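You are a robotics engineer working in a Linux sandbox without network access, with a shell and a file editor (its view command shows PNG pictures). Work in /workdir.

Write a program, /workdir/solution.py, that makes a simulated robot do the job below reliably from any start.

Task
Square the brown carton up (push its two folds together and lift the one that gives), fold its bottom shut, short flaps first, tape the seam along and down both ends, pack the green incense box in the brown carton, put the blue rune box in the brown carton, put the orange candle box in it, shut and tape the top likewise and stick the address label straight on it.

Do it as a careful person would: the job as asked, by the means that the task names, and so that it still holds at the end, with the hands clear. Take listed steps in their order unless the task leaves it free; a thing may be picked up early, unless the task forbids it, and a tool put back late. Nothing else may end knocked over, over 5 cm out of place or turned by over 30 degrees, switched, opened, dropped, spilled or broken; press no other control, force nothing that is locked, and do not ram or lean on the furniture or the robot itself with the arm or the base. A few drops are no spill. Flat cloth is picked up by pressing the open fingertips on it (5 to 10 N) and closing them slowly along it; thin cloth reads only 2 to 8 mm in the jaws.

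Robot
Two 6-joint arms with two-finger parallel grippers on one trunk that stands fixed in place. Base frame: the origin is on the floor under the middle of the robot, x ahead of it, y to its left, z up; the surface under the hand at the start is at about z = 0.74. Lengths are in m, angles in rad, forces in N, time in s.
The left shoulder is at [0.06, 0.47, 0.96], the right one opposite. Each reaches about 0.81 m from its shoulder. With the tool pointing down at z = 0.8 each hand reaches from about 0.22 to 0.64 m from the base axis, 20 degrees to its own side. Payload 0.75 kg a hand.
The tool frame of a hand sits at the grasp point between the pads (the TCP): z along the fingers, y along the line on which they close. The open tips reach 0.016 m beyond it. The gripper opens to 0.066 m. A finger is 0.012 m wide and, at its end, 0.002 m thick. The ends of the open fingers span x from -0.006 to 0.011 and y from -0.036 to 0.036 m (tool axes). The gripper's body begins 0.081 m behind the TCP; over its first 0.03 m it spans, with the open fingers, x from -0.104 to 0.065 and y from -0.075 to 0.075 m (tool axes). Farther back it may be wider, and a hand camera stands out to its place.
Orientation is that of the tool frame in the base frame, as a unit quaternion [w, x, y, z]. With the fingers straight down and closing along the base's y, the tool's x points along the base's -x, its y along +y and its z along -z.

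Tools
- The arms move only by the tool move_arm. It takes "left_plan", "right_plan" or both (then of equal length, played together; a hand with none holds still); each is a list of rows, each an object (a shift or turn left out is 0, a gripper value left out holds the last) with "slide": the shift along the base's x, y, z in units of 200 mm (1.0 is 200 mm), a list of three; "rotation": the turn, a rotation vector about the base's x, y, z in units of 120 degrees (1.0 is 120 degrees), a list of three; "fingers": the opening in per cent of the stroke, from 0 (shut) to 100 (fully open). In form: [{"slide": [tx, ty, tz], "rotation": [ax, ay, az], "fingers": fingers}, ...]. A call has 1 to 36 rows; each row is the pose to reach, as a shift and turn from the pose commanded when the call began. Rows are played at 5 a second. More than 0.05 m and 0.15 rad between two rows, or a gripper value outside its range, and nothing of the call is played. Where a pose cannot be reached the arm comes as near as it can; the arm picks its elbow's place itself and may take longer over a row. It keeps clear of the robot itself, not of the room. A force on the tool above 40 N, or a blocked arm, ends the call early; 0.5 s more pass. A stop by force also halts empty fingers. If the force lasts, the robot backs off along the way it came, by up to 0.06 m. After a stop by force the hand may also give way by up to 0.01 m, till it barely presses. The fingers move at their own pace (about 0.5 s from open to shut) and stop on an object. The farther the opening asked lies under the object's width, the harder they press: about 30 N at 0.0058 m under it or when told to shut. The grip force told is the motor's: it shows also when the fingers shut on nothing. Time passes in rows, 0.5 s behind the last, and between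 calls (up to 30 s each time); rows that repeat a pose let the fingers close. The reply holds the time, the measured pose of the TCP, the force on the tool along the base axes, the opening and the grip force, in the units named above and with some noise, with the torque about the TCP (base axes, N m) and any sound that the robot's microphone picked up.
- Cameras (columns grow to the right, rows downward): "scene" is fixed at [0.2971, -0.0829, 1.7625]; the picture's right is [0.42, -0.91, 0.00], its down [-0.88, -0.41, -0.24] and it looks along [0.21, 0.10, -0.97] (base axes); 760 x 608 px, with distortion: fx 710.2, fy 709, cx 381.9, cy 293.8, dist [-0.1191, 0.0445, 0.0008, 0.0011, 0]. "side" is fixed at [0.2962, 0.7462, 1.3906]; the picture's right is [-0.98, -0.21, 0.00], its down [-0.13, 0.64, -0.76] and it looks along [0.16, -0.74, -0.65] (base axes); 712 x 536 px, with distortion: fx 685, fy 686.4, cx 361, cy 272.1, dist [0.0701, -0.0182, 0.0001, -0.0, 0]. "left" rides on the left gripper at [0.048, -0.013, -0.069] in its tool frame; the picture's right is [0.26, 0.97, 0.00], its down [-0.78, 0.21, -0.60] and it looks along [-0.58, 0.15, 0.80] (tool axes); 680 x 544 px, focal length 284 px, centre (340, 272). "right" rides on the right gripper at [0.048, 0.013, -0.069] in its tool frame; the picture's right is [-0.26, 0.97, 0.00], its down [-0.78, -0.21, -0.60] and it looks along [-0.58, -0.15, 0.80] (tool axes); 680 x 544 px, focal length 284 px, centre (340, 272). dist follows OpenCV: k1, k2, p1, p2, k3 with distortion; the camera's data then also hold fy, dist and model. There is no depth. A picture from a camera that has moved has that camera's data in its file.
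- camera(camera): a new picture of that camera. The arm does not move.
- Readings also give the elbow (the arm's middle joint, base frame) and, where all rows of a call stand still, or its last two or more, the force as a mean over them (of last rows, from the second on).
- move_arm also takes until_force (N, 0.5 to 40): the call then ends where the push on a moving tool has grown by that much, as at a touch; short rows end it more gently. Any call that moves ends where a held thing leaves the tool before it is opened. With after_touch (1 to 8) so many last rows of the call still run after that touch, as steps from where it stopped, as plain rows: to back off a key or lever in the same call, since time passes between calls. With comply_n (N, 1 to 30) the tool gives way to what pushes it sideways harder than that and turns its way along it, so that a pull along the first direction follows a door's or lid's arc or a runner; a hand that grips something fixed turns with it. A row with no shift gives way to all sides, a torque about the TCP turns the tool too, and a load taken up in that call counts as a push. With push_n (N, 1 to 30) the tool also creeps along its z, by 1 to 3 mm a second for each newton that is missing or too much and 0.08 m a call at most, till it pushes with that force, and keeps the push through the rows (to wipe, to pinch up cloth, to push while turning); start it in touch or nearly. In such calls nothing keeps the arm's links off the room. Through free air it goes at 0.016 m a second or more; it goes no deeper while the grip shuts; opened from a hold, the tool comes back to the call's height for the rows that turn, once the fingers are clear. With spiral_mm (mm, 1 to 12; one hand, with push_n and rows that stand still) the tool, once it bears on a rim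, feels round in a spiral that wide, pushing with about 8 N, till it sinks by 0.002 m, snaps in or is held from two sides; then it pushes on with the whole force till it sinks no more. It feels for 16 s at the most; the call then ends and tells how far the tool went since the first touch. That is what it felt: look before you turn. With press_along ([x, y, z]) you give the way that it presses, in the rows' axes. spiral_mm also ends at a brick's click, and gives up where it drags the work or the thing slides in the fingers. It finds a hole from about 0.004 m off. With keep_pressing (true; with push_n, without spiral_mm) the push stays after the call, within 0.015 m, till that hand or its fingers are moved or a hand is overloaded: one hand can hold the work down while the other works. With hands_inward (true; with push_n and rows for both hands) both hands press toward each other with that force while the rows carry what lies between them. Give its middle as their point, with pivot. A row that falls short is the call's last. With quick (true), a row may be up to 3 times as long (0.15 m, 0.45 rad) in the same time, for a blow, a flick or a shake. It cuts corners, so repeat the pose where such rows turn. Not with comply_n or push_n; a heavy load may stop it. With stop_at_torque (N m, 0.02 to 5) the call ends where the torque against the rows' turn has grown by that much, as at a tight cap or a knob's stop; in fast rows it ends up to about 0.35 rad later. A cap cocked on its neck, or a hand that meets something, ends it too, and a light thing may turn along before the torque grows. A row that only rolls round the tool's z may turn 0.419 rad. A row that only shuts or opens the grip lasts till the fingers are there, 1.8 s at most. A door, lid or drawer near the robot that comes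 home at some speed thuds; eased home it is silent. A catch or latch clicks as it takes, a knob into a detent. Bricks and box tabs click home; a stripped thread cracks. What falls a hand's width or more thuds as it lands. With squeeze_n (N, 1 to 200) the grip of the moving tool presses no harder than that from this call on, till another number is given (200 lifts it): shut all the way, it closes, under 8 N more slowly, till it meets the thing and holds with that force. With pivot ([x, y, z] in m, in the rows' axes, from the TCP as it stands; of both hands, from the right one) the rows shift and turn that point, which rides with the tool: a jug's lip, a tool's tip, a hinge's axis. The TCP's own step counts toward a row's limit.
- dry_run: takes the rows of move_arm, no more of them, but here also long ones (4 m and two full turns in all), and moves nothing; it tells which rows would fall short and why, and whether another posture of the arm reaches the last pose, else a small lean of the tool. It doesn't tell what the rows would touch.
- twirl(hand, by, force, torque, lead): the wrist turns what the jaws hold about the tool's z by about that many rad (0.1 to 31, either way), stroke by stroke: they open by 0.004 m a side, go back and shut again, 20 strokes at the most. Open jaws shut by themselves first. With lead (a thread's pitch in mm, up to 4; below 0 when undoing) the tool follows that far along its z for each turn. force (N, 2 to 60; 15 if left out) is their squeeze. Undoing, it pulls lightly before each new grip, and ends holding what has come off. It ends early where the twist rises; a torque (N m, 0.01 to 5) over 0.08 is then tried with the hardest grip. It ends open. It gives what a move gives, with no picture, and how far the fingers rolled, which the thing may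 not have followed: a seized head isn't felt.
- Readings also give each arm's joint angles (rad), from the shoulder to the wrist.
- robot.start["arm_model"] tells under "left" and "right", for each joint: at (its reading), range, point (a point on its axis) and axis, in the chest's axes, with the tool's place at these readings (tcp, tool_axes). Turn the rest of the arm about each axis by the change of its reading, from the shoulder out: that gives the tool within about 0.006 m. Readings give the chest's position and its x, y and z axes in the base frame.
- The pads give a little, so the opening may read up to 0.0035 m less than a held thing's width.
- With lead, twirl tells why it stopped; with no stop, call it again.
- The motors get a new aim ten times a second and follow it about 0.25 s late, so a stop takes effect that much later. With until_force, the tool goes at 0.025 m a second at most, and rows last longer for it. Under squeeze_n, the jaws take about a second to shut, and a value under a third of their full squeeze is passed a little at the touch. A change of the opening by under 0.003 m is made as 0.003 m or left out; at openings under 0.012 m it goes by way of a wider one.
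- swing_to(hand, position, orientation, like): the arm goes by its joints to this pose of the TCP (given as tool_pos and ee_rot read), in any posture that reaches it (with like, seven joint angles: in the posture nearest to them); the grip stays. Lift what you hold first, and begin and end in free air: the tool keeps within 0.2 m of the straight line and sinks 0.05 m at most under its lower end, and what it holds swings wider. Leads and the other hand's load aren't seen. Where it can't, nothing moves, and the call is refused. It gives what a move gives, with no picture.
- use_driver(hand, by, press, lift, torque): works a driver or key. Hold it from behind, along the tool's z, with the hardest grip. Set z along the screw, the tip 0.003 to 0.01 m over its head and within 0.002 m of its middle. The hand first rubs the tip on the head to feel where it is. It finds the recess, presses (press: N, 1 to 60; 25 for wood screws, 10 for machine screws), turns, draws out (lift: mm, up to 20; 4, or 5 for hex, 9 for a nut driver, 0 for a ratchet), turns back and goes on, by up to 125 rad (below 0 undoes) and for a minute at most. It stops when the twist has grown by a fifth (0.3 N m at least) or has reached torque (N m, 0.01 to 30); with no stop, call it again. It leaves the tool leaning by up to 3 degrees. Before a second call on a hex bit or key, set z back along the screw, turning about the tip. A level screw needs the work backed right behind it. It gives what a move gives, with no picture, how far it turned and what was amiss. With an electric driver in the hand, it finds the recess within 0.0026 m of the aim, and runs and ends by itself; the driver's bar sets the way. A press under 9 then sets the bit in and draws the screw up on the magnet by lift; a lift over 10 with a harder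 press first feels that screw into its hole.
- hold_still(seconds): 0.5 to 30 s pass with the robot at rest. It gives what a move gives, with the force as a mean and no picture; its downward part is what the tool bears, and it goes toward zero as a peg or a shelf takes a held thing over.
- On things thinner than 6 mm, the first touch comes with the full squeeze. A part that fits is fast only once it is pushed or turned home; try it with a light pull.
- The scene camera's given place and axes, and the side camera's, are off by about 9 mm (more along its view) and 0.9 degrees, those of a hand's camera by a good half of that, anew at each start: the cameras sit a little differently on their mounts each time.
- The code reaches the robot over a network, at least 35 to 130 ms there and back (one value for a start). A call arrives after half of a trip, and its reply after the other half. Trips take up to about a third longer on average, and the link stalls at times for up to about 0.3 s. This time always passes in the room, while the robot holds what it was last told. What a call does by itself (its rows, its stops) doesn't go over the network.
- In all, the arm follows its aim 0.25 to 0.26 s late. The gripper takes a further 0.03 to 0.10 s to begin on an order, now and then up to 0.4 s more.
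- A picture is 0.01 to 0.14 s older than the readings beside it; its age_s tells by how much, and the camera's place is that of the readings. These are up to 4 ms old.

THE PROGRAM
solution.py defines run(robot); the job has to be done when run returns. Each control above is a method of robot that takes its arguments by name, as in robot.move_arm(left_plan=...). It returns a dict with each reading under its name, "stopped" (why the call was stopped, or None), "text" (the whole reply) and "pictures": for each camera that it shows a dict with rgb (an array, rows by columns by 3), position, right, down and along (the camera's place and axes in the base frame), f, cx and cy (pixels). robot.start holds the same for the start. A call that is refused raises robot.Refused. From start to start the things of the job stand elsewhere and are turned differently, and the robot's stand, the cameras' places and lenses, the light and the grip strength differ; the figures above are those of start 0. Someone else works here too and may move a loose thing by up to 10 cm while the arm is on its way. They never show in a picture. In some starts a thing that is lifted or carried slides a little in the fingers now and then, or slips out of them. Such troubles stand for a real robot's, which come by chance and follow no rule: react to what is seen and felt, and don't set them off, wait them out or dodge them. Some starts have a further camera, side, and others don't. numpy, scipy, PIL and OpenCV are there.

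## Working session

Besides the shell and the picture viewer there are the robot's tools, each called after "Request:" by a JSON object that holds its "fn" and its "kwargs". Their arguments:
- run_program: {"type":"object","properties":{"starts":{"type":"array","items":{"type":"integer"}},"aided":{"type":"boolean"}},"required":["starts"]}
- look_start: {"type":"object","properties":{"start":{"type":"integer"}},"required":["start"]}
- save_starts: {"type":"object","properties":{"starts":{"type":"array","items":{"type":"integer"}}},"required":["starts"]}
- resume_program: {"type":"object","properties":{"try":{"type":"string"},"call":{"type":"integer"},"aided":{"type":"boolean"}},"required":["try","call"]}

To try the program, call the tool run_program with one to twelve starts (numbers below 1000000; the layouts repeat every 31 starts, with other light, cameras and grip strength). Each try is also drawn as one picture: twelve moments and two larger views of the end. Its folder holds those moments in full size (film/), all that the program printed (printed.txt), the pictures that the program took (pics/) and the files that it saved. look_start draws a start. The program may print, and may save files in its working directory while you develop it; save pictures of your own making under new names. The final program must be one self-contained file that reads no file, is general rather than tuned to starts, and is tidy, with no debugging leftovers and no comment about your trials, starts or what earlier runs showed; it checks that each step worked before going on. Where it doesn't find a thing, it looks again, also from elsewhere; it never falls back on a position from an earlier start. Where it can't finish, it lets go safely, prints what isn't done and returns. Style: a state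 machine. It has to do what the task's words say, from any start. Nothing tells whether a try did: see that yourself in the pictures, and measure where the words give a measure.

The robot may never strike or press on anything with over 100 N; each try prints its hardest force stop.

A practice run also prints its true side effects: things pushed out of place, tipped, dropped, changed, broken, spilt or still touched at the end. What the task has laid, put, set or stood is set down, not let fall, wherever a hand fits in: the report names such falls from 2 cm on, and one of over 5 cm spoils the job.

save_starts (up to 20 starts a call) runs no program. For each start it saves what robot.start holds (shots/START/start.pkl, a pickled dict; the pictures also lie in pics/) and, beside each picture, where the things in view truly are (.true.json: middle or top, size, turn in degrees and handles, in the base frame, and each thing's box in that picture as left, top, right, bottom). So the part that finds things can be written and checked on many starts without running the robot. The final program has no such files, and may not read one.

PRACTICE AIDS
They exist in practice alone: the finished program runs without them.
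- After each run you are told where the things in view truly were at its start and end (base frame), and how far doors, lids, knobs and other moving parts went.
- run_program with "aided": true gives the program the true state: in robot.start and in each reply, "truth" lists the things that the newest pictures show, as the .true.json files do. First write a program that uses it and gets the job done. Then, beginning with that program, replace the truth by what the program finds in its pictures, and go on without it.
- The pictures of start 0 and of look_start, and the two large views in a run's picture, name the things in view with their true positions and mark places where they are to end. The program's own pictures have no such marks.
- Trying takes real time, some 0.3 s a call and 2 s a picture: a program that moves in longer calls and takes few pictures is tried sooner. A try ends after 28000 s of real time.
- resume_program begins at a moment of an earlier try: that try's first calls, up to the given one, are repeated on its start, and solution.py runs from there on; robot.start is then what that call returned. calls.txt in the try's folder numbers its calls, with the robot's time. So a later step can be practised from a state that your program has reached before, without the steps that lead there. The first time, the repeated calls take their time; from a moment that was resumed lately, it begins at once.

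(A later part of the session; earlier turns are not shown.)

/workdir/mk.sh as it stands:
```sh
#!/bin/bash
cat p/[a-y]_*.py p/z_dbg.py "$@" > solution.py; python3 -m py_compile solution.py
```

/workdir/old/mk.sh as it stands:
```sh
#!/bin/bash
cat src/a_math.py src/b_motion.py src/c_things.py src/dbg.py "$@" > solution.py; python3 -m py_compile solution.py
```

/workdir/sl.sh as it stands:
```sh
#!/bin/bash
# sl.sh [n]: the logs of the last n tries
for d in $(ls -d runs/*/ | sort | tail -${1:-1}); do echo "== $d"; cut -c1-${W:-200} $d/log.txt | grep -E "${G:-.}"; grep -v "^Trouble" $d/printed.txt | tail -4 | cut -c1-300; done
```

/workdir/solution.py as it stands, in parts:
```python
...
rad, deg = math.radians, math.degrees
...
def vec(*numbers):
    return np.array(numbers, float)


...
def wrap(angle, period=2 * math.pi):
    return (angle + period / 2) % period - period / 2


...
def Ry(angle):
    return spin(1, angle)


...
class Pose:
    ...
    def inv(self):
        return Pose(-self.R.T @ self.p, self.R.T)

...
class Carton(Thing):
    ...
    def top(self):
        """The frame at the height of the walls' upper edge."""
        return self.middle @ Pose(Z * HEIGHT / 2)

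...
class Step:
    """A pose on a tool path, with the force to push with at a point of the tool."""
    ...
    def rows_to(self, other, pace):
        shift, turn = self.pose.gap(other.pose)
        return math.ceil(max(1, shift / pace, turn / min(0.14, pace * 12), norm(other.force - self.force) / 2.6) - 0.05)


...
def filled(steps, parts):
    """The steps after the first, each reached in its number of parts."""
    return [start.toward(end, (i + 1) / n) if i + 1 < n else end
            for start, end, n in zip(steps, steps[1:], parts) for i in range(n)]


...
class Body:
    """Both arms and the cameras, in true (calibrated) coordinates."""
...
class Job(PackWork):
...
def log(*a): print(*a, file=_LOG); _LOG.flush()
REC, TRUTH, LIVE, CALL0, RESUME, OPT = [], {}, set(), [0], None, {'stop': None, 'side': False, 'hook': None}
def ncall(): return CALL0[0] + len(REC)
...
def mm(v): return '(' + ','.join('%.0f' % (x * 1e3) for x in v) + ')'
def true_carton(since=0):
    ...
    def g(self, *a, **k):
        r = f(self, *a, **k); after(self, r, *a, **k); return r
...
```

```bash
cd /workdir && for s in 42 81 67; do echo == $s; grep -vE "SURVEY|SPREAD|STOW|TURN|PICK cf|LINE_UP" runs/085_start$s/log.txt | sed -E 's/ M \([^|]*\| T d[^ ]* dh[^ ]* tilt0//' | awk '/^    79/ {last=$0; next} {if (last) {print last; last=""}; print}' | grep -vE "^    (88|90|76) .* r*$" | cut -c1-150; done
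```

```text
== 42
62 SQUARE cf0.86 feel(-1,3) w0.97 76 0 -0 0 0 / 0 -0 0 0
90 STAND cf0.74 w0.95 86 -9 -9 0 0 / 0 -0 0 0
113 SHORT_FLAPS cf0.91 w0.88 87 66 62 -2 -1 / 0 -0 2 0
127 LONG_FLAPS cf0.74 w0.95 89 86 85 38 25 / 0 -0 0 1
166 CREASE cf0.93 w0.92 89 87 87 45 44 / 0 -0 1 0
194 TAKE_GUN cf0.93 w21.6 89 87 87 44 43 / 0 -0 0 0
    73 c(-7,4) w21.8 est(-140,-1,-48) true(-146,2,-48) 1 rr
    79 c(-7,5) w21.8 est(-125,-0,-57) true(-126,4,-55) 1 
    68 c(-6,4) w21.8 est(-125,0,-44) true(-126,5,-41) 1 r
    68 c(-6,5) w21.8 est(-124,0,-30) true(-126,3,-28) 1 r
    68 c(-6,4) w21.8 est(-124,1,-14) true(-126,4,-13) 1 r
    68 c(-6,4) w21.8 est(-124,2,-3) true(-126,4,-2) 1 
    85 c(-6,4) w21.8 est(-111,-2,22) true(-95,6,27) -1 snaprsnaprsnapr
    95 c(-6,4) w21.6 est(141,-0,4) true(150,4,-7) -0 rrrr
    97 c(-6,4) w21.6 est(117,-4,-11) true(126,1,-21) -0 r
    99 c(-7,5) w21.8 est(125,-2,-13) true(126,1,-23) -1 
    68 c(-7,5) w21.6 est(124,-1,-23) true(127,3,-36) -1 
    68 c(-7,5) w21.6 est(123,-2,-36) true(126,2,-48) -1 r
    68 c(-7,5) w21.8 est(124,-2,-52) true(127,2,-63) -2 
    2 c(-7,5) w22.6 est(186,1,61) true(187,-2,60) -4 snap
[[(172, 10, 1), (45,), (0.02, 135, 58)]]
207 TAPE rg0.70/13(-5,1,-2) rg0.55/12(-2,1,-3) cf0.89 FLAWED 89 90 90 90 90 / 0 -0 0 0
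271 INSPECT_TAPE #################0.58 #####0.51 89 90 90 90 90 / 0 -0 0 0
    73 c(-10,5) w21.8 est(-142,-0,-48) true(-143,-0,-49) 2 rr
    79 c(-10,5) w21.8 est(-126,0,-57) true(-127,2,-58) 2 
    68 c(-10,5) w21.8 est(-125,0,-45) true(-126,4,-46) 2 r
    68 c(-10,5) w21.8 est(-125,1,-32) true(-127,4,-32) 2 
    68 c(-10,5) w21.8 est(-125,1,-18) true(-126,3,-19) 2 
    68 c(-10,5) w21.8 est(-124,1,-2) true(-126,4,-4) 2 r
    85 c(-10,5) w21.6 est(-106,1,22) true(-98,4,25) -0 snaprsnaprsnapr
    95 c(-10,5) w21.6 est(143,-1,1) true(149,-3,-7) 1 rrrr
    97 c(-10,5) w21.6 est(119,-2,-10) true(127,-1,-20) 0 r
    99 c(-10,5) w21.6 est(126,-1,-10) true(127,-1,-19) 0 
    68 c(-10,5) w21.8 est(125,-0,-24) true(127,1,-31) -0 
    68 c(-10,5) w21.6 est(124,-2,-33) true(126,1,-43) -0 r
    68 c(-10,5) w21.8 est(124,-3,-50) true(127,2,-57) -0 
    2 c(-10,5) w23.7 est(199,2,60) true(203,3,61) -8 snap
[[(172, 10, 1), (45,), (0.02, 135, 58)]]
274 TAPE rg0.72/11(-4,4,-3) cf0.84 FLAWED 89 90 90 90 90 / 0 -0 0 0
328 INSPECT_TAPE #################0.60 #####0.54 89 90 90 90 90 / 0 -0 0 0
    73 c(-12,5) w21.8 est(-140,-1,-48) true(-139,-0,-59) 4 
    79 c(-12,5) w21.8 est(-126,1,-50) true(-127,1,-59) 4 
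    68 c(-12,5) w21.8 est(-125,2,-38) true(-126,3,-48) 4 r
    68 c(-12,5) w21.8 est(-126,2,-24) true(-126,4,-33) 4 
    68 c(-12,5) w21.8 est(-125,2,-10) true(-126,2,-18) 4 
    68 c(-12,5) w21.8 est(-125,1,-3) true(-126,4,-12) 4 r
    85 c(-12,5) w21.8 est(-107,1,25) true(-101,1,26) 1 snaprsnaprsnapr
    95 c(-12,5) w21.6 est(143,-1,2) true(148,-1,0) 2 rrr
    97 c(-12,5) w21.6 est(121,-3,-9) true(126,-4,-13) 2 r
    99 c(-12,5) w21.6 est(126,-2,-7) true(127,-2,-13) 1 
    68 c(-12,5) w21.8 est(125,-1,-21) true(126,0,-26) 1 r
    68 c(-12,5) w21.8 est(124,-1,-35) true(126,4,-41) 1 
    68 c(-12,5) w21.8 est(123,-2,-50) true(127,6,-57) 1 
    2 c(-12,5) w23.9 est(195,1,58) true(200,4,62) -8 snap
[[(172, 10, 1), (45,), (0.02, 135, 58)]]
331 TAPE rg0.67/11(-3,2,-2) cf0.84 FLAWED 89 90 90 90 90 / 0 -0 0 1
385 INSPECT_TAPE #################0.61 #####0.55 89 90 90 90 90 / 0 -0 0 1
388 PUT_GUN tr0.82 89 90 90 90 90 / 0 -0 0 1
420 TIP_OVER cf0.85 w0.86 89 0 -0 1 -0 / 90 90 90 90
437 STAND cf0.78 w0.93 89 -9 -8 1 -0 / 90 90 90 90
558 PICK TROUBLE #566 the orange candle box is not where it was ['pick', 'come_to', 'confirm'] last0.03 89 -42 -43 -39 -34 / 90 90 90 90
566 RECOVER 89 -42 -43 -39 -34 / 90 90 90 90
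609 SHORT_FLAPS cf0.86 w0.87 89 61 62 -39 -34 / 90 90 90 90
624 LONG_FLAPS cf0.94 w0.84 89 85 86 30 24 / 90 90 90 90
661 CREASE cf0.94 w0.83 M (428,-2,793) h92 90 87 87 47 45 | T d(-3,7,1) dh-0.4 tilt1 89 87 87 45 44 / 90 90 90 90
688 TAKE_GUN cf0.93 w21.6 89 87 87 45 44 / 90 90 90 90
703 TAPE TROUBLE #714 the tape gun is not to be made out in the hand ['seal', 'tape', 'poise_gun'] rg0.33/15(-2,3,16) last0.93 89 87 87 45 44 / 90 90 
714 RECOVER 89 87 87 45 44 / 90 90 90 90
720 TAPE TROUBLE #725 the tape gun is not to be made out in the hand ['seal', 'tape', 'poise_gun'] rg0.41/15(-1,5,13) last0.92 89 87 87 45 44 / 90 90 
725 RECOVER 89 87 87 45 44 / 90 90 90 90
731 TAPE TROUBLE #738 the tape gun is not to be made out in the hand ['seal', 'tape', 'poise_gun'] rg0.36/15(-1,6,14) last0.93 89 87 87 45 44 / 90 90 
738 RECOVER 89 87 87 45 44 / 90 90 90 90
744 PUT_GUN tr0.83 89 87 87 45 44 / 90 90 90 90
760 TAKE_GUN cf0.93 w21.6 89 87 87 45 44 / 90 90 90 90
calls 775 cpu 179
== 81
50 SQUARE cf0.90 feel(2,-1) w0.98 77 0 -0 0 0 / 0 -0 0 0
79 STAND cf0.74 w0.90 88 -9 -9 0 0 / 0 -0 0 0
102 SHORT_FLAPS cf0.81 w0.87 87 64 63 -2 -1 / 0 -0 2 0
116 LONG_FLAPS cf0.72 w0.87 90 85 85 35 30 / 0 -0 1 1
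153 CREASE cf1.00 w0.85 M (423,12,866) h97 90 87 87 44 45 | T d(-2,-2,-0) dh0.1 tilt1 90 86 86 44 44 / 0 -0 1 1
182 TAKE_GUN cf0.85 w24.1 90 86 86 43 43 / 0 -0 1 0
    73 c(-1,-2) w21.8 est(-143,1,-45) true(-139,-4,-40) 0 r
    79 c(-1,-2) w21.8 est(-126,1,-50) true(-127,-3,-45) 0 
    68 c(-1,-2) w21.8 est(-126,1,-39) true(-126,-3,-35) 0 r
    68 c(-1,-2) w21.8 est(-126,2,-24) true(-127,-4,-18) 0 
    68 c(-1,-2) w21.8 est(-126,2,-9) true(-126,-2,-5) 0 r
    68 c(-1,-2) w21.8 est(-112,0,6) true(-113,-1,13) -0 r
    85 c(-2,-2) w21.8 est(-106,1,23) true(-99,5,22) -2 snaprsnapr
    95 c(-2,-3) w21.8 est(142,-2,3) true(129,-2,-4) -1 rrrr
    97 c(-2,-3) w21.8 est(138,1,-10) true(127,2,-20) -2 r
    99 c(-2,-3) w21.8 est(126,0,-6) true(126,1,-15) -2 r
    68 c(-2,-3) w21.8 est(125,-0,-19) true(127,-1,-28) -1 
    68 c(-2,-3) w21.8 est(124,-1,-38) true(127,-1,-48) -2 r
    68 c(-2,-3) w21.8 est(124,-1,-49) true(126,-1,-59) -1 
    2 c(-2,-3) w23.8 est(194,1,59) true(213,2,52) -10 snap
[[(172, 10, 1), (45,), (0.02, 135, 58)]]
195 TAPE rg0.50/-5(-5,1,3) rg0.58/-5(-8,4,-1) cf0.79 FLAWED 90 90 90 90 90 / 0 -0 1 1
257 INSPECT_TAPE #################0.56 #####0.65 90 90 90 90 90 / 0 -0 1 1
    73 c(-7,-2) w21.8 est(-139,-3,-44) true(-134,-8,-34) -1 r
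    79 c(-7,-2) w21.8 est(-126,1,-48) true(-126,-5,-40) -0 
    68 c(-7,-2) w21.8 est(-126,1,-39) true(-127,-4,-32) -1 r
    68 c(-7,-2) w21.8 est(-126,2,-23) true(-127,-4,-16) -0 r
    68 c(-7,-2) w21.8 est(-126,2,-9) true(-126,-2,-1) -0 
    68 c(-7,-2) w21.8 est(-108,-0,7) true(-108,-5,15) -1 r
    85 c(-7,-2) w21.8 est(-110,2,24) true(-99,3,25) -2 snaprsnapr
    95 c(-7,-2) w21.8 est(140,-2,3) true(137,-3,-6) -1 rrrr
    97 c(-7,-2) w21.8 est(128,0,-10) true(127,-3,-20) -1 
    99 c(-7,-2) w21.8 est(126,0,-7) true(126,-1,-18) -1 r
    68 c(-7,-2) w21.8 est(125,1,-24) true(127,0,-36) -1 
    68 c(-7,-2) w21.8 est(124,0,-36) true(126,1,-46) -1 r
    68 c(-7,-2) w22.9 est(123,-2,-67) true(126,-1,-75) -5 
    2 c(-7,-2) w23.9 est(197,-0,58) true(212,1,55) -11 snap
[[(172, 10, 1), (45,), (0.02, 135, 58)]]
260 TAPE rg0.55/-6(-8,3,0) rg0.57/-6(-7,5,-0) cf0.79 FLAWED 90 90 90 90 90 / 0 -0 1 1
317 INSPECT_TAPE #################0.45 #####0.62 90 90 90 90 90 / 0 -0 1 1
    73 c(-7,-2) w21.8 est(-143,-0,-46) true(-136,-3,-36) -0 r
    79 c(-7,-2) w21.8 est(-126,-1,-50) true(-126,-4,-44) 1 
    68 c(-7,-2) w21.8 est(-126,-1,-41) true(-126,-2,-34) 0 r
    68 c(-7,-2) w21.8 est(-126,1,-26) true(-127,-4,-19) 0 
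    68 c(-7,-2) w21.8 est(-126,0,-11) true(-126,-2,-2) -0 r
    68 c(-7,-2) w21.8 est(-110,-3,7) true(-110,-4,14) 0 r
    85 c(-7,-2) w21.8 est(-108,0,22) true(-100,2,22) -1 snaprsnapr
    95 c(-7,-2) w21.8 est(138,2,1) true(133,-0,-7) 0 rrrrrr
    97 c(-7,-2) w21.8 est(131,-1,-11) true(127,-0,-22) -1 r
    99 c(-7,-2) w21.8 est(126,-0,-8) true(126,0,-18) -1 
    68 c(-7,-2) w21.8 est(125,1,-26) true(126,1,-35) -0 
    68 c(-7,-2) w21.8 est(124,1,-38) true(127,1,-51) -1 r
    68 c(-7,-2) w22.5 est(124,-0,-62) true(127,1,-68) -3 
    2 c(-8,-3) w23.9 est(195,1,57) true(211,3,54) -10 snap
[[(172, 10, 1), (45,), (0.02, 135, 58)]]
320 TAPE rg0.54/-6(-11,4,1) cf0.78 FLAWED 90 90 90 90 90 / 0 -0 1 0
370 INSPECT_TAPE #################0.49 #####0.65 90 90 90 90 90 / 0 -0 1 0
373 PUT_GUN tr0.91 90 90 90 90 90 / 0 -0 0 0
404 TIP_OVER cf0.88 w0.95 90 0 -0 1 0 / 90 90 90 90
420 STAND cf0.64 w0.96 90 -8 -9 1 0 / 90 90 90 90
557 SHORT_FLAPS cf0.89 w0.88 90 62 61 -40 -38 / 90 90 90 90
572 LONG_FLAPS cf0.91 w0.90 90 84 84 27 23 / 90 90 90 90
608 CREASE cf0.96 w0.85 90 86 86 44 44 / 90 90 90 90
637 TAKE_GUN cf0.85 w23.0 90 86 86 44 44 / 90 90 90 90
    73 c(-2,-3) w21.8 est(-142,-0,-49) true(-138,-4,-41) -1 
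    79 c(-2,-3) w21.8 est(-124,1,-49) true(-126,-3,-46) 1 r
    68 c(-2,-3) w23.0 est(-124,1,-48) true(-126,-2,-46) 6 
    68 c(-2,-3) w23.8 est(-124,2,-43) true(-126,-3,-41) 8 
    68 c(-2,-3) w23.8 est(-124,1,-28) true(-126,-3,-27) 9 r
    68 c(-2,-3) w23.8 est(-124,3,-18) true(-126,-1,-18) 9 r
    68 c(-2,-3) w23.8 est(-121,3,3) true(-122,-0,4) 9 
    85 c(-2,-3) w21.8 est(-108,1,24) true(-107,4,25) -0 r
    95 c(-2,-3) w21.8 est(143,-2,1) true(141,-0,-7) -1 rrr
    97 c(-2,-3) w21.8 est(129,2,-10) true(126,6,-18) -1 
    99 c(-2,-3) w22.0 est(125,1,-8) true(126,6,-19) -2 r
    68 c(-2,-3) w23.8 est(123,-2,-45) true(127,0,-54) -9 rsnapr
    68 c(-2,-3) w23.6 est(122,-3,-47) true(125,-0,-57) -9 
    2 c(-2,-3) w22.3 est(179,4,62) true(186,3,55) -4 snap
[[(141, 30, 1), (35,), (0.02, 135, 58)]]
653 TAPE rg0.62/-0(-4,-1,-1) rg0.61/-0(-4,1,-2) cf0.88 FLAWED 90 90 90 90 90 / 90 90 90 90
714 INSPECT_TAPE #################0.50 #####0.45 90 90 90 90 90 / 90 90 90 90
    73 c(-7,-4) w21.8 est(-141,-1,-50) true(-135,-4,-48) 1 
    79 c(-7,-3) w22.1 est(-127,-1,-53) true(-126,-5,-48) 2 r
    68 c(-7,-3) w23.2 est(-124,1,-48) true(-126,-2,-49) 7 
    68 c(-7,-3) w23.8 est(-124,1,-42) true(-126,-5,-45) 10 
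    68 c(-7,-3) w23.8 est(-124,2,-27) true(-126,-4,-30) 10 r
    68 c(-7,-3) w23.9 est(-125,2,-17) true(-126,-3,-17) 10 
    68 c(-7,-3) w23.9 est(-125,2,-2) true(-126,-1,-3) 10 r
    85 c(-7,-3) w21.8 est(-106,1,28) true(-107,-0,25) 1 
    95 c(-7,-3) w21.8 est(140,-0,-0) true(135,-0,-3) 0 rrrr
    97 c(-7,-3) w21.8 est(131,1,-8) true(127,1,-13) -1 r
    99 c(-7,-3) w22.1 est(127,0,-10) true(127,2,-14) -2 
    68 c(-7,-3) w23.8 est(123,-4,-44) true(127,-6,-52) -9 rsnapr
    68 c(-7,-3) w23.9 est(121,-5,-49) true(128,-6,-59) -10 
    2 c(-7,-3) w23.9 est(196,1,60) true(208,2,57) -10 snap
[[(141, 30, 1), (35,), (0.02, 135, 58)]]
717 TAPE rg0.61/0(-7,1,-2) cf0.74 FLAWED 90 90 90 90 90 / 90 90 90 90
calls 765 cpu 174
== 67
50 SQUARE cf0.90 feel(-2,-2) w0.96 77 0 -0 0 0 / 0 -0 0 0
78 STAND cf0.76 w0.97 88 -8 -9 0 0 / 0 -0 0 0
101 SHORT_FLAPS cf0.96 w0.92 87 62 61 -2 -1 / 0 -0 1 1
116 LONG_FLAPS cf0.72 w0.95 90 85 85 35 24 / 0 -0 1 1
148 CREASE cf0.92 w0.71 90 87 87 44 44 / 0 -0 1 -1
176 TAKE_GUN cf0.86 w21.8 90 87 87 43 43 / 0 -0 -0 0
    73 c(-5,1) w22.3 est(-142,-1,-57) true(-141,-2,-53) 2 
    79 c(-5,1) w21.8 est(-126,0,-53) true(-126,-2,-53) 1 
    68 c(-4,2) w21.8 est(-125,0,-39) true(-126,-2,-40) 1 r
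    68 c(-4,2) w22.8 est(-124,1,-42) true(-126,-2,-39) 4 
    68 c(-4,2) w23.8 est(-122,2,-38) true(-127,-1,-38) 9 
    68 c(-4,2) w24.1 est(-121,2,-27) true(-126,-1,-28) 10 r
    68 c(-4,2) w24.1 est(-121,2,-11) true(-127,-2,-14) 10 r
    68 c(-4,2) w24.6 est(-120,2,-7) true(-126,-1,-9) 11 
    68 c(-4,2) w24.8 est(-119,2,-4) true(-126,-1,-7) 12 
    85 c(-4,2) w21.8 est(-108,-1,24) true(-108,-8,27) -0 rr
    95 c(-4,2) w21.8 est(142,-0,1) true(142,-4,-1) -0 rrr
    97 c(-4,2) w21.8 est(126,-1,-8) true(127,-5,-13) -1 r
    99 c(-4,2) w21.8 est(126,-1,-8) true(127,-5,-13) -1 
    68 c(-5,2) w21.8 est(125,-0,-18) true(126,-3,-22) -1 r
    68 c(-5,2) w21.8 est(125,-2,-34) true(126,-3,-38) -1 r
    68 c(-5,2) w21.8 est(124,-3,-46) true(126,-4,-51) -1 
    2 c(-5,2) w24.2 est(198,2,59) true(207,-2,62) -11 snap
[[(172, 2, 1), (45,), (0.02, 135, 58)]]
191 TAPE rg0.72/12(-3,1,-1) rg0.55/11(-4,1,-1) cf0.85 FLAWED 90 90 90 90 90 / 0 -0 1 -0
259 INSPECT_TAPE #################0.61 #####0.57 90 90 90 90 90 / 0 -0 1 -0
    73 c(-8,-0) w21.8 est(-141,-0,-44) true(-139,2,-41) 0 r
    79 c(-8,-0) w21.8 est(-126,-0,-52) true(-126,1,-51) 1 
    68 c(-8,-0) w22.4 est(-125,1,-52) true(-126,0,-48) 3 
    68 c(-8,-0) w23.2 est(-124,2,-49) true(-126,1,-50) 7 snapr
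    68 c(-8,-0) w24.4 est(-121,2,-46) true(-126,2,-47) 11 
    68 c(-8,-0) w25.3 est(-118,2,-43) true(-126,1,-46) 14 
    68 c(-8,-0) w25.8 est(-117,3,-32) true(-126,2,-34) 15 r
    68 c(-8,-0) w26.0 est(-116,3,-20) true(-126,-0,-23) 16 
    68 c(-8,-0) w26.0 est(-116,2,-4) true(-126,0,-7) 16 r
    85 c(-8,-0) w21.8 est(-108,-1,23) true(-109,-4,25) 0 r
    90 c(-8,-0) w22.0 est(-12,1,22) true(0,-1,18) -2 snap
    95 c(-8,-0) w21.8 est(142,-1,2) true(134,2,-1) -1 rrrrrrr
    97 c(-8,-0) w21.8 est(133,1,-10) true(127,3,-15) -1 r
    99 c(-8,-0) w21.8 est(126,0,-7) true(126,4,-12) -1 
    68 c(-8,-0) w21.8 est(125,-2,-20) true(126,2,-26) -2 r
    68 c(-8,-0) w23.5 est(123,-4,-57) true(126,-6,-60) -7 
    2 c(-8,-0) w24.5 est(204,1,57) true(218,-3,55) -12 snap
[[(172, 10, 1), (45,), (0.02, 135, 58)]]
262 TAPE rg0.72/10(-4,2,-1) rg0.54/10(-1,3,-1) cf0.83 FLAWED 90 90 90 90 90 / 0 -0 1 -0
324 INSPECT_TAPE #################0.63 #####0.61 90 90 90 90 90 / 0 -0 1 -0
    73 c(-8,-1) w23.4 est(-141,1,-69) true(-136,2,-71) 8 r
    79 c(-8,-1) w23.4 est(-126,0,-74) true(-126,3,-77) 8 
    68 c(-8,-1) w24.4 est(-124,2,-74) true(-126,3,-74) 10 
    68 c(-8,-1) w25.3 est(-121,3,-70) true(-126,3,-76) 14 
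    68 c(-8,-1) w26.5 est(-117,3,-71) true(-127,2,-75) 18 
    68 c(-8,-1) w27.2 est(-115,3,-64) true(-126,1,-66) 19 
    68 c(-8,-1) w27.2 est(-114,3,-49) true(-126,2,-52) 19 
    68 c(-8,-1) w27.4 est(-113,3,-37) true(-126,2,-38) 19 snapr
    68 c(-8,-1) w27.7 est(-113,4,-25) true(-126,3,-25) 20 
    68 c(-8,-1) w27.7 est(-112,3,-12) true(-126,3,-13) 20 r
    85 c(-8,-1) w21.8 est(-107,0,24) true(-109,-4,22) 1 snap
    95 c(-9,-1) w21.8 est(142,-0,2) true(137,-3,4) -0 rrrrr
    97 c(-9,-1) w21.8 est(132,0,-10) true(127,-1,-10) -1 r
    99 c(-9,-1) w22.0 est(126,1,-11) true(127,-0,-10) -1 
    68 c(-9,-1) w22.4 est(125,-1,-29) true(127,-2,-26) -3 r
    68 c(-9,-1) w23.7 est(122,-4,-60) true(126,-4,-60) -8 
    2 c(-9,-1) w24.6 est(208,1,56) true(222,1,60) -12 snap
[[(172, 10, 1), (45,), (0.02, 135, 58)]]
327 TAPE rg0.72/9(-4,2,-2) cf0.80 FLAWED 90 90 90 90 90 / 0 -0 1 -0
381 INSPECT_TAPE #################0.62 #####0.59 90 90 90 90 90 / 0 -0 1 -0
384 PUT_GUN tr0.87 90 90 90 90 90 / 0 -0 1 -0
414 TIP_OVER cf0.84 w0.97 90 0 -0 1 -0 / 90 90 90 90
430 STAND cf0.74 w0.93 90 -8 -9 1 -0 / 90 90 90 90
  #524 STOP stopped in row 5 (right hand): the held thing left the tool; the commanded pose is now the measured one
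512 PICK TROUBLE #524 stopped in row 5 (right hand): the held thing left the tool; the commanded pose is now the measured one ['follow', 'play', 'chec
524 RECOVER 90 -41 -41 -39 -36 / 90 90 90 90
535 PICK TROUBLE #549 the right hand has missed the blue rune box ['pick', 'take'] cf0.97 last0.97 90 -41 -41 -39 -36 / 90 90 90 90
549 RECOVER 90 -41 -41 -39 -36 / 90 90 90 90
557 PICK TROUBLE #571 the right hand has missed the blue rune box ['pick', 'take'] cf0.94 last0.94 90 -41 -41 -39 -36 / 90 90 90 90
571 RECOVER 90 -41 -41 -39 -36 / 90 90 90 90
579 PICK TROUBLE #593 the right hand has missed the blue rune box ['pick', 'take'] cf0.95 last0.95 90 -41 -41 -39 -36 / 90 90 90 90
593 RECOVER 90 -41 -41 -39 -36 / 90 90 90 90
calls 601 cpu 130
```

```bash
cd /workdir && cat v/fs.py; cat res.sh; grep -n "def make_gun" -A16 p/b_things.py; grep -n "^ROLLER\|^HALF\|^BOARD\|^WIDTH\|^LENGTH\|ROLLER =" p/*.py; cat p/d_motion.py | sed -n 95,244p
```

```text
import sys as _sys
_fo0 = Body.follow
FINE = {'sweep': 1}
def _ffo(j, paths, *a, **k):
    n = FINE.get(_sys._getframe(1).f_code.co_name)
    if not n: return _fo0(j, paths, *a, **k)
    U = j.carton.top.inv(); N = len(next(iter(paths.values())))
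    for i in range(0, N, n):
        _fo0(j, {arm: s[i:i + n] for arm, s in paths.items()}, *a, **k); t = true_carton(0)
        f = t and t[2]['top' if j.carton.bottom_shut else 'bottom']
        log('   ', ncall(), *[f"{x.hand[0]}{mm(U @ (x.aim @ TIP))}e{mm(U.R @ (x.pose @ TIP - x.aim @ TIP))}" for x in paths], t and f"c{mm(U @ t[0].p)} h{deg(wrap(t[0].yaw - j.carton.ground.yaw, math.pi)):.1f} t{deg(math.acos(min(1, np.abs(t[0].R[2]).max()))):.0f} sk{t[1]:.1f} " + ' '.join('%.0f' % v for v in f))
Body.follow = _ffo
#!/bin/bash
# res.sh RUN CALL [python lines]: build a solution that goes on from a checkpoint
f=$(ls runs/$1*/ck_$(printf %04d $2)_*.pkl | head -1); echo $f
python3 -c "
import sys,zlib,base64; print('RESUME =',repr(base64.b64encode(zlib.compress(open('$f','rb').read())).decode()))" > v/res.py
shift; shift; for l in "$@"; do if [ -f "$l" ]; then cat "$l"; else echo "$l"; fi; done >> v/res.py
./mk.sh v/res.py
219:def make_gun():
220-    """The tape gun about its roller: x from the handle to the roller, y to the roll, z up as it lies."""
221-    return Thing("tape gun", [Solid((-0.229, 0.032, 0), (0.129, 0.02, 0.03), "red"),
222-                              Solid((-0.105, 0.059, 0), (0.074, 0.074, 0.05), "red", drum=True),
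223-                              Solid((-0.105, 0.059, 0), (0.107, 0.107, 0.048), "tape", drum=True),
224-                              Solid((0, 0, 0), (0.025, 0.025, 0.052), "dark", drum=True),
225-                              Solid((-0.09, 0.02, -0.0275), (0.19, 0.05, 0.003))],
226-                 Pose(Z * (TRAY + 0.029)), weight=5.9, balance=(-0.12, 0.04, 0))
227-
228-
229-def make_label():
230-    """The label, x from its free end inwards."""
231-    return Thing("address label", [Solid(Pose(), (LABEL_LENGTH, LABEL_WIDTH, 0.0006), "white")], symmetry=math.pi)
232-
233-
234-def make_feeder():
235-    """The feeder about its label."""
p/b_things.py:6:LENGTH, WIDTH, HEIGHT, BOARD, FLAP = 0.22, 0.15, 0.101, 0.0035, 0.075
p/b_things.py:7:HALF_LENGTH, HALF_WIDTH = LENGTH / 2 + BOARD, WIDTH / 2 + BOARD
p/b_things.py:14:ROLLER = 0.0125
            for start, end, n in zip(steps, steps[1:], parts) for i in range(n)]


def rows_between(arm, start, end):
    """Into how many rows a move between two postures has to be cut."""
    n = max(1, math.ceil(np.abs(end - start).max() / 0.14))
    while True:
        tool = arm.fk(np.linspace(start, end, n + 1))
        shift = np.linalg.norm(np.diff(tool.p, axis=0), axis=1).max()
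        turn = np.arccos(np.clip(((tool.R[1:] * tool.R[:-1]).sum(axis=(1, 2)) - 1) / 2, -1, 1)).max()
        worst = max(shift / 0.044, turn / 0.135)
        if worst <= 1:
            return n
        n = max(n + 1, math.ceil(n * worst))


class Body:
    """Both arms and the cameras, in true (calibrated) coordinates."""

    def __init__(self, robot):
        self.robot = robot
        self.arms = self.left, self.right = Arm("left", 1), Arm("right", -1)
        self.scene = Camera("scene")
        self.heard = ""
        for arm in self.arms:
            arm.take(robot.start)
            arm.restart(robot.start)
            View(arm.camera, robot.start["pictures"][arm.hand], self.arms)

    def other(self, arm):
        return self.left if arm is self.right else self.right

    def call(self, name, **arguments):
        try:
            reply = getattr(self.robot, name)(**arguments)
        except self.robot.Refused as refusal:
            raise Trouble(f"{name} was refused: {refusal}") from None
        if "left_tool_pos" in reply:
            for arm in self.arms:
                arm.take(reply)
        self.heard += str(reply.get("heard") or "")
        return reply

    def listen(self):
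        """What has been heard since this was last asked."""
        heard, self.heard = self.heard, ""
        return heard

    def picture(self, camera):
        return View(camera, self.call("camera", camera=camera.name)["pictures"][camera.name], self.arms)

    def check(self, reply, arms):
        fault = reply["stopped"] or next((key for key in reply if "out of reach" in key), None)
        if fault:
            for arm in arms:
                arm.restart(reply)
            raise Trouble(fault)

    def swing(self, arm, q, halvings=2):
        """Go to a posture by the joints, in shorter swings if need be; this also fixes what the command is."""
        start, asked = arm.goal, arm.command(q)
        pose = arm.told.fk(asked)
        try:
            reply = self.call("swing_to", hand=arm.hand, position=pose.p.tolist(), orientation=to_quat(pose.R),
                              like=np.insert(asked, 2, 0).tolist())
        except Trouble:
            arm.goal = start
            if not halvings:
                raise
            for posture in ((start + q) / 2, q):
                self.swing(arm, posture, halvings - 1)
        else:
            arm.asked, arm.sent = asked, pose
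            self.check(reply, [arm])

    def play(self, plans, opening=None, **options):
        """Play lists of (posture, step), one for each arm, together."""
        rows = {arm: [] for arm in plans}
        for i in range(max(len(plan) for plan in plans.values())):
            asked = {arm: arm.command(*plan[min(i, len(plan) - 1)]) for arm, plan in plans.items()}
            parts = max(rows_between(arm, arm.asked, asked[arm]) for arm in plans)
            for arm in plans:
                rows[arm] += [arm.told.fk(q) for q in np.linspace(arm.asked, asked[arm], parts + 1)[1:]]
                arm.asked = asked[arm]
        fingers = {} if opening is None else {"fingers": float(np.clip(opening / STROKE * 100, 0, 100))}
        for first in range(0, len(rows[next(iter(plans))]), 36):
            arguments = dict(options)
            for arm in plans:
                base, part = arm.sent, rows[arm][first:first + 36]
                arguments[arm.hand + "_plan"] = [{"slide": ((pose.p - base.p) / 0.2).tolist(), **fingers,
                                                  "rotation": (lg(pose.R @ base.R.T) / rad(120)).tolist()} for pose in part]
                arm.sent = part[-1]
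            self.check(self.call("move_arm", **arguments), plans)

    def follow(self, paths, pace=0.025, opening=None):
        """Go straight from step to step at so many metres a row; the arms' lists are equally long and run together."""
        paths = {arm: [Step(arm.aim, arm.force)] + steps for arm, steps in paths.items()}
        parts = np.max([[a.rows_to(b, pace) for a, b in zip(steps, steps[1:])] for steps in paths.values()], axis=0)
        plans = {}
        for arm, steps in paths.items():
            steps = filled(steps, parts)
            postures = arm.ik([step.pose for step in steps], np.sign(arm.goal[4]))
            if ease(np.vstack([arm.goal, postures])) < -0.12:
                raise Trouble(f"the {arm.hand} arm cannot follow its path")
            plans[arm] = list(zip(postures, steps))
        self.play(plans, opening)

    def pass_through(self, arm, postures, opening=None):
        """Go through postures by the joints. A straight wrist is crossed by swings, as tool paths stick there."""
        fine = [q for a, b in zip([arm.goal] + postures, postures)
                for q in a + (b - a) * ramp(0, 1, 0.13 / max(np.abs(b - a).max(), 1e-6))[:, None]]
        run, crossing = [], abs(arm.goal[4]) < STRAIGHT_WRIST * 0.9
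        for q in fine:
            bent = abs(q[4]) > STRAIGHT_WRIST * 0.9
            if bent and not crossing:
                run.append((q, None))
                continue
            if run:
                self.play({arm: run}, opening)
            run, crossing = [], not bent
            if bent or (np.abs(q - arm.goal).max() > 0.45 and abs(q[4]) > 0.06):
                self.swing(arm, q)
        if run or opening is not None:
            self.play({arm: run or [(arm.goal, None)]}, opening)

    def settle(self, *arms, within=0.0012):
        """In free air, take out what is left between aim and reading."""
        for _ in range(3):
            off = [arm for arm in arms
                   if norm(arm.pose @ TIP - arm.aim @ TIP) > within or arm.pose.gap(arm.aim)[1] > 0.012]
            if not off:
                break
            for arm in off:
                error = arm.goal - arm.q
                matters = np.abs(error) > vec(1, 1, 1.5, 2.5, 2.5, 5) * 1e-3
                turning = matters & (np.sign(error) != np.sign(arm.rub))
                arm.rub = np.where(matters, np.sign(error), arm.rub)
                arm.trim = np.clip(arm.trim + np.where(turning, 0.3, 0.9) * error * matters, -0.06, 0.06)
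            self.play({arm: [(arm.goal, None)] for arm in off})

    def feel(self, steps, height, point):
        """Lower hands under their steps till a point of each bears on a level top; tells how far off that reads."""
        for depth, pace in ((0.008, 0.012), (-0.007, 0.003)):
            self.follow({arm: [step.moved(Z * (height + depth - (step.pose @ point)[2]))] for arm, step in steps.items()}, pace)
            if depth > 0:
                self.settle(*steps)
        return {arm: (arm.pose @ point)[2] - height for arm in steps}

    def grip(self, arms, opening):
        self.play({arm: [(arm.goal, None)] * 2 for arm in arms}, opening)
```

```bash
cd /workdir && cat > v/ft.py <<'E'
import sys as _sys
_fo = Body.follow
FT = {'lines': set(), 'pace': 0.005, 'quiet': True, 'pic': False}
def gun_line(j, tag, h):
    a = j.right; U = j.carton.top.inv(); g = TRUTH.get('red tape gun'); tc = true_carton(0); M = U @ a.pose @ a.grasp
    c, hd = U @ vec(*g['centre']), U @ vec(*g['handles'][0]); d, m = c - hd, M.R @ vec(0.094, 0.018, 0); th = wrap(math.atan2(d[0], d[2]) - math.atan2(m[0], m[2]))
    r = c + Ry(th) @ M.R @ vec(0.141, -0.05, 0); r[1] += (d - m)[1] * 1.5; car = U @ tc[0].p + Z * 0.0505 if tc else np.zeros(3)
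    x = Ry(th) @ M.R @ X; fl = tc[2]['top' if j.carton.bottom_shut else 'bottom'] if tc else []
    log('   ', tag, ncall(), f"w{a.width * 1e3:.1f} true{mm(r - car)} s{deg(math.atan2(-x[2], x[0])) % 360:.0f} t{deg(th):.0f}", *['%.0f' % f for f in fl[2:]], j.heard[h:].replace('rip', 'r').replace(', ', ''))
def _dfo(j, paths, pace=0.025, *a, **k):
    f = _sys._getframe(1)
    if f.f_code.co_name != 'go' or j.right.thing is not j.gun: return _fo(j, paths, pace, *a, **k)
    line = f.f_back.f_lineno % 100; arm = j.right
    if line in FT['lines']:
        steps = [Step(arm.aim, arm.force)] + paths[arm]
        for s in filled(steps, [p.rows_to(q, FT['pace']) for p, q in zip(steps, steps[1:])]):
            h = len(j.heard); _fo(j, {arm: [s]}, 0.05); gun_line(j, line, h)
    else:
        h = len(j.heard); _fo(j, paths, pace, *a, **k)
        if not FT['quiet']: gun_line(j, line, h)
    if line == FT.get('stop'): raise Halt
Body.follow = _dfo
E
./res.sh 085_start42 207 v/ft.py "FT['lines']={85}; FT['stop']=85" && grep -n "go(strip.hop" solution.py
```

```text
runs/085_start42/ck_0207_TAPE.pkl
2185:        go(strip.hop(x, z))
```

Request:
{"fn": "resume_program", "kwargs": {"try": "085_start42", "call": 207, "aided": true}}

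```text
start 42: the program ran to its end; ended at 482 s after 100 calls; force stops 0; side effects: order carton back bottom is still touched; order carton front bottom is still touched; order gun is still touched; picture: runs/086_start42/film.png
truly, at the start (base frame, m): brown carton middle [0.492, 0.033, 0.742], turned -91.0 degrees; green incense box middle [0.415, 0.285, 0.762], turned -87.0 degrees; brown carton inside top [0.447, 0.034, 0.818], turned -91.0 degrees; blue rune box middle [0.485, -0.582, 0.765], turned 2.0 degrees; orange candle box middle [0.458, -0.484, 0.774], turned 13.0 degrees; address label middle [0.55, 0.285, 0.824], turned -90.0 degrees; brown carton left bottom flap middle [0.407, 0.07, 0.748], turned to 0.0 degrees (shut 90.0, open 0.0); brown carton front bottom flap middle [0.403, 0.035, 0.742], turned to 0.0 degrees (shut 90.0, open 0.0); brown carton left wall middle [0.492, 0.069, 0.748], turned to 2.0 degrees (shut 90.0, open 0.0); order board middle [0.515, 0.285, 0.744], turned -90.0 degrees; brown carton left top flap middle [0.577, 0.068, 0.748], turned to 0.0 degrees (shut 90.0, open 0.0); label feeder middle [0.576, 0.285, 0.786], turned -90.0 degrees; brown carton back bottom flap middle [0.401, -0.115, 0.751], turned to 0.0 degrees (shut 90.0, open 0.0); brown carton front top flap middle [0.58, 0.032, 0.742], turned to 0.0 degrees (shut 90.0, open 0.0); brown carton back wall middle [0.49, -0.116, 0.751], turned to 178.0 degrees (shut 90.0, open 0.0); brown carton back top flap middle [0.579, -0.118, 0.751], turned to 0.0 degrees (shut 90.0, open 0.0)
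truly, at the end (base frame, m): brown carton middle [0.392, -0.119, 0.866], turned -54.0 degrees; green incense box middle [0.415, 0.285, 0.762], turned -87.0 degrees; brown carton inside top [0.455, -0.074, 0.911], turned -54.0 degrees; blue rune box middle [0.485, -0.582, 0.765], turned 2.0 degrees; orange candle box middle [0.458, -0.484, 0.774], turned 13.0 degrees; address label middle [0.55, 0.285, 0.824], turned -90.0 degrees; brown carton left bottom flap middle [0.412, -0.015, 0.913], turned to 90.0 degrees (shut 90.0, open 0.0); brown carton front bottom flap middle [0.424, -0.097, 0.917], turned to 90.3 degrees (shut 90.0, open 0.0); brown carton back bottom flap middle [0.487, -0.053, 0.917], turned to 90.3 degrees (shut 90.0, open 0.0); red tape gun middle [0.538, -0.196, 1.084], turned 168.0 degrees; brown carton left wall middle [0.39, 0.016, 0.866], turned to 89.2 degrees (shut 90.0, open 0.0); brown carton back wall middle [0.518, -0.031, 0.866], turned to 90.8 degrees (shut 90.0, open 0.0); brown carton right bottom flap middle [0.499, -0.135, 0.913], turned to 90.0 degrees (shut 90.0, open 0.0); brown carton left top flap middle [0.39, 0.016, 0.781], turned to 0.0 degrees (shut 90.0, open 0.0); brown carton front top flap middle [0.393, -0.119, 0.778], turned to 0.5 degrees (shut 90.0, open 0.0); brown carton right wall middle [0.521, -0.166, 0.866], turned to 89.2 degrees (shut 90.0, open 0.0)
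truly, parts that move: brown carton left bottom flap turns from 90 (shut) to 0 (open) degrees: 0 at the start, -21.8 to 98.2 on the way, 90 at the end; brown carton front bottom flap turns from 90 (shut) to 0 (open) degrees: 0 at the start, -1.5 to 90.3 on the way, 90.3 at the end; brown carton left wall turns from 90 (shut) to 0 (open) degrees: 2 at the start, 2 to 107.9 on the way, 89.2 at the end; brown carton left top flap turns from 90 (shut) to 0 (open) degrees: 0 at the start, 0 to 0 on the way, 0 at the end; brown carton back bottom flap turns from 90 (shut) to 0 (open) degrees: 0 at the start, -1.4 to 90.3 on the way, 90.3 at the end; brown carton front top flap turns from 90 (shut) to 0 (open) degrees: 0 at the start, -8.6 to 1.7 on the way, 0.5 at the end; brown carton back wall turns from 90 (shut) to 0 (open) degrees: 178 at the start, 72.1 to 178 on the way, 90.8 at the end; brown carton back top flap turns from 90 (shut) to 0 (open) degrees: 0 at the start, 0 to 0.9 on the way, 0.3 at the end
```

```bash
cd /workdir && ./sl.sh 1
```

```text
== runs/086_start42/
    85 244 w21.6 true(-103,3,15) s3 t-1 90 90 
    85 245 w21.6 true(-102,4,15) s3 t-1 90 90 
    85 246 w21.6 true(-103,3,15) s3 t-1 90 90 
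    85 247 w21.6 true(-103,2,16) s3 t-1 90 90 
    85 248 w21.6 true(-103,3,15) s3 t-1 90 90 
    85 249 w21.6 true(-102,2,15) s3 t-1 90 90 
    85 250 w21.6 true(-103,2,16) s3 t-0 90 90 
    85 251 w21.6 true(-102,1,15) s4 t1 90 90 
    85 252 w21.6 true(-102,3,18) s4 t0 90 90 
    85 253 w21.6 true(-101,4,23) s4 t0 90 90 
    85 254 w21.6 true(-101,4,28) s4 t0 90 90 
    85 255 w21.6 true(-99,1,28) s5 t0 90 90 
    85 256 w21.6 true(-96,3,23) s8 t1 90 90 
    85 257 w21.6 true(-94,2,27) s8 t-0 90 90 
    85 258 w21.6 true(-93,3,24) s10 t0 90 90 
    85 259 w21.6 true(-92,1,23) s12 t1 90 90 
    85 260 w21.6 true(-91,1,22) s13 t1 90 90 
    85 261 w21.6 true(-91,-0,22) s15 t1 90 90 
    85 262 w21.6 true(-90,0,22) s16 t0 90 90 
    85 263 w21.6 true(-90,-0,23) s18 t0 90 90 
    85 264 w21.6 true(-89,-1,20) s20 t1 90 90 
    85 265 w21.6 true(-88,0,22) s21 t0 90 90 
    85 266 w21.6 true(-88,1,19) s22 t1 90 90 
    85 267 w21.6 true(-88,-0,19) s24 t0 90 90 
    85 268 w21.6 true(-87,-1,20) s25 t-0 90 90 
    85 269 w21.6 true(-87,0,17) s28 t1 90 90 
    85 270 w21.8 true(-86,2,17) s29 t0 90 90 
    85 271 w21.6 true(-86,0,17) s30 t0 90 90 
    85 272 w21.6 true(-85,0,17) s32 t0 90 90 
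    85 273 w21.6 true(-85,2,14) s34 t1 90 90 
    85 274 w21.6 true(-84,-1,15) s35 t0 90 90 rsnap
    85 275 w21.6 true(-84,0,16) s36 t-0 90 90 
    85 276 w21.6 true(-84,1,14) s38 t0 90 90 
    85 277 w21.6 true(-83,-1,14) s40 t0 90 90 
    85 278 w21.6 true(-81,1,17) s40 t-1 90 90 
    85 279 w21.8 true(-57,4,15) s42 t-0 90 90 r
    85 280 w21.6 true(-56,5,14) s43 t-0 90 90 
    85 281 w21.6 true(-55,4,16) s44 t-1 90 90 
    85 282 w21.6 true(-55,5,16) s46 t-1 90 90 
    85 283 w21.6 true(-55,6,15) s47 t-1 90 90 
    85 284 w21.8 true(-55,6,14) s49 t-1 90 90 
    85 285 w21.8 true(-54,5,14) s51 t-1 90 90 r
    85 286 w21.8 true(-54,5,16) s52 t-1 90 90 
    85 287 w21.8 true(-55,4,14) s54 t-1 90 90 
    85 288 w21.8 true(-56,5,15) s55 t-1 90 90 
    85 289 w21.8 true(-58,7,14) s57 t-1 90 90 
    85 290 w21.8 true(-59,6,15) s59 t-1 90 90 
    85 291 w21.8 true(-59,3,15) s60 t-1 90 90 
    85 292 w21.8 true(-61,6,14) s63 t-1 90 90 
    85 293 w21.8 true(-62,7,14) s64 t-1 90 90 
    85 294 w21.8 true(-63,5,14) s66 t-1 90 90 
    85 295 w21.8 true(-64,6,15) s67 t-1 90 90 
    85 296 w21.8 true(-66,6,15) s69 t-1 90 90 
    85 297 w21.8 true(-68,8,15) s70 t-1 90 90 
    85 298 w21.8 true(-71,9,15) s73 t-1 90 90 
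    85 299 w21.8 true(-72,7,15) s74 t-1 90 90 
    85 300 w21.8 true(-75,8,15) s76 t-1 90 90 
    85 301 w21.8 true(-79,9,15) s78 t-1 90 90 
    85 302 w21.8 true(-79,6,17) s79 t-1 90 90 
    85 303 w21.6 true(-80,7,18) s81 t-1 90 90 
    85 304 w21.6 true(-84,7,20) s83 t-1 90 90 
    85 305 w21.6 true(-84,9,23) s84 t-1 90 90 
    85 306 w21.6 true(-88,8,25) s86 t-1 90 90 
    85 307 w21.6 true(-90,8,29) s87 t-1 90 90 
calls 307 cpu 3
```

```bash
cd /workdir && sed -n 1,92p p/d_motion.py; cat ck.py
```

```text
# ------------------------------------------------------------------ motion

class Arm(Limb):
    """One soft arm: where it is, where it is meant to be, and the command that takes it there."""

    def __init__(self, hand, side):
        super().__init__(side)
        self.hand, self.told = hand, Limb(side)                                         # as the robot believes it to be
        self.offsets = Guess(np.zeros(6), np.radians([0.8, 0.5, 0.5, 2.5, 1.6, 2.2]))   # true angles less readings
        self.camera = Camera(hand, self)
        self.read = self.goal = self.asked = self.sent = None
        self.rub = np.zeros(6)          # the side on which each joint's friction bears
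        self.trim = np.zeros(6)         # what feedback has added to the command
        self.force = np.zeros(3)        # with which it is pushing
        self.width = 0.0
        self.thing = self.grasp = self.held = self.load = None
        self.origin = None              # the pose in which it took what it holds
        self.carry(None)

    def carry(self, thing, grasp=Pose()):
        """Note what the hand holds, if anything, and that thing's pose in the tool frame."""
        self.thing, self.grasp = thing, grasp
        self.held = thing and thing.balls(grasp)
        self.load = (thing.weight * Z, grasp @ thing.balance) if thing else (np.zeros(3), TIP)

    def take(self, reply):
        q = np.delete(np.array(reply[self.hand + "_joint angles"], float), 2)
        tool, J = self.told.jacobian(q)
        self.read = q + np.linalg.pinv(J[:3], 0.05) @ (np.array(reply[self.hand + "_tool_pos"]) - tool.p)
        self.width = reply[self.hand + "_gripper_width"]

    def restart(self, reply):
        """The robot has put its command where the arm stands."""
        self.sent = Pose(reply[self.hand + "_tool_pos"], from_quat(reply[self.hand + "_ee_rot"]))
        self.goal, self.asked, self.rub, self.trim, self.force = self.q, self.read, np.zeros(6), np.zeros(6), np.zeros(3)

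    @property
    def q(self):
        return self.read + self.offsets.value

    @property
    def pose(self):
        return self.fk(self.q)

    @property
    def aim(self):
        return self.fk(self.goal)

    def balls(self, postures=None, opening=None):
        postures = self.q[None] if postures is None else postures
        return self.cover(postures, self.width if opening is None else opening, self.held)

    def command(self, q, step=None):
        """The posture to ask for so that the arm goes to posture q, bearing its load and pushing as the step says."""
        self.rub = np.clip(self.rub + (q - self.goal) / 0.002, -1, 1)
        self.goal, self.force = q, step.force if step else np.zeros(3)
        sag, friction = self.sag_and_friction(q)
        lead = sag + friction * self.rub + self.trim
        tool, J = self.jacobian(q)
        for force, point in (self.load, (self.force, step.at if step else TIP)):
            lead = lead + J.T @ np.r_[force, np.cross(tool.R @ point, force)] / STIFFNESS
        return np.clip(q - self.offsets.value + lead, LIMITS[:, 0] + 0.003, LIMITS[:, 1] - 0.003)


class Step:
    """A pose on a tool path, with the force to push with at a point of the tool."""

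    def __init__(self, pose, force=(0, 0, 0), at=TIP):
        self.pose, self.force, self.at = pose, np.array(force, float), at

    def moved(self, shift):
        return Step(self.pose.moved(shift))

    def backed(self, distance):
        return Step(self.pose.backed(distance))

    def toward(self, other, t):
        return Step(self.pose.toward(other.pose, t), self.force + (other.force - self.force) * t, other.at)

    def rows_to(self, other, pace):
        shift, turn = self.pose.gap(other.pose)
        return math.ceil(max(1, shift / pace, turn / min(0.14, pace * 12), norm(other.force - self.force) / 2.6) - 0.05)


def touch(frame, point, axes, at=TIP, force=(0, 0, 0)):
    """The step that puts a point of the tool on a point of a frame; axes and force are given in that frame too."""
    return Step(frame @ Pose(point - axes @ at, axes), frame.R @ force, at)


def filled(steps, parts):
"""load a checkpoint offline"""
exec(open('/workdir/core.py').read())
import io,__main__
def load(run,call):
    f=glob.glob(f'/workdir/runs/{run}*/ck_{call:04d}_*.pkl')[0]
    j=Job(Still(shot(6)))
    class U(pickle.Unpickler):
        def persistent_load(s,n): return j.robot if n=='robot' else globals()[n]
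    n,d,T,S=U(open(f,'rb')).load(); j.__dict__.update(d); j.T=T; return j
def views_of(j,run,calls):
    """the pictures of these calls as views, with j's calibration"""
    d=glob.glob(f'/workdir/runs/{run}*')[0]; start,rec=pickle.load(open(d+'/rec.pkl','rb')); out=[]
    files=[f for f in sorted(glob.glob(d+'/pics/*.png'),key=lambda f:int(f.split('/')[-1].split('_')[0])) if '/000_' not in f]
    base=min(int(os.path.basename(f)[3:7]) for f in glob.glob(d+'/ck_*.pkl')); n=sum(r[0]=='camera' and bool(r[2]) for r in rec); files=files[len(files)-n:]; k=0
    if 'left_tool_pos' in start:
        for a in j.arms: a.take(start)
    for i,(name,cam,r) in enumerate(rec[:max(calls)-base]):
        if 'left_tool_pos' in r:
            for a in j.arms: a.take(r)
        if name=='camera' and r:
            if base+i+1 in calls: v=View({'scene':j.scene,'side':Camera('side'),'left':j.left.camera,'right':j.right.camera}[cam],pic(files[k]),j.arms); v.truth={t['name']:t for t in r.get('truth',[])}; v.file=files[k]; out.append(v)
            k+=1
    return out
```

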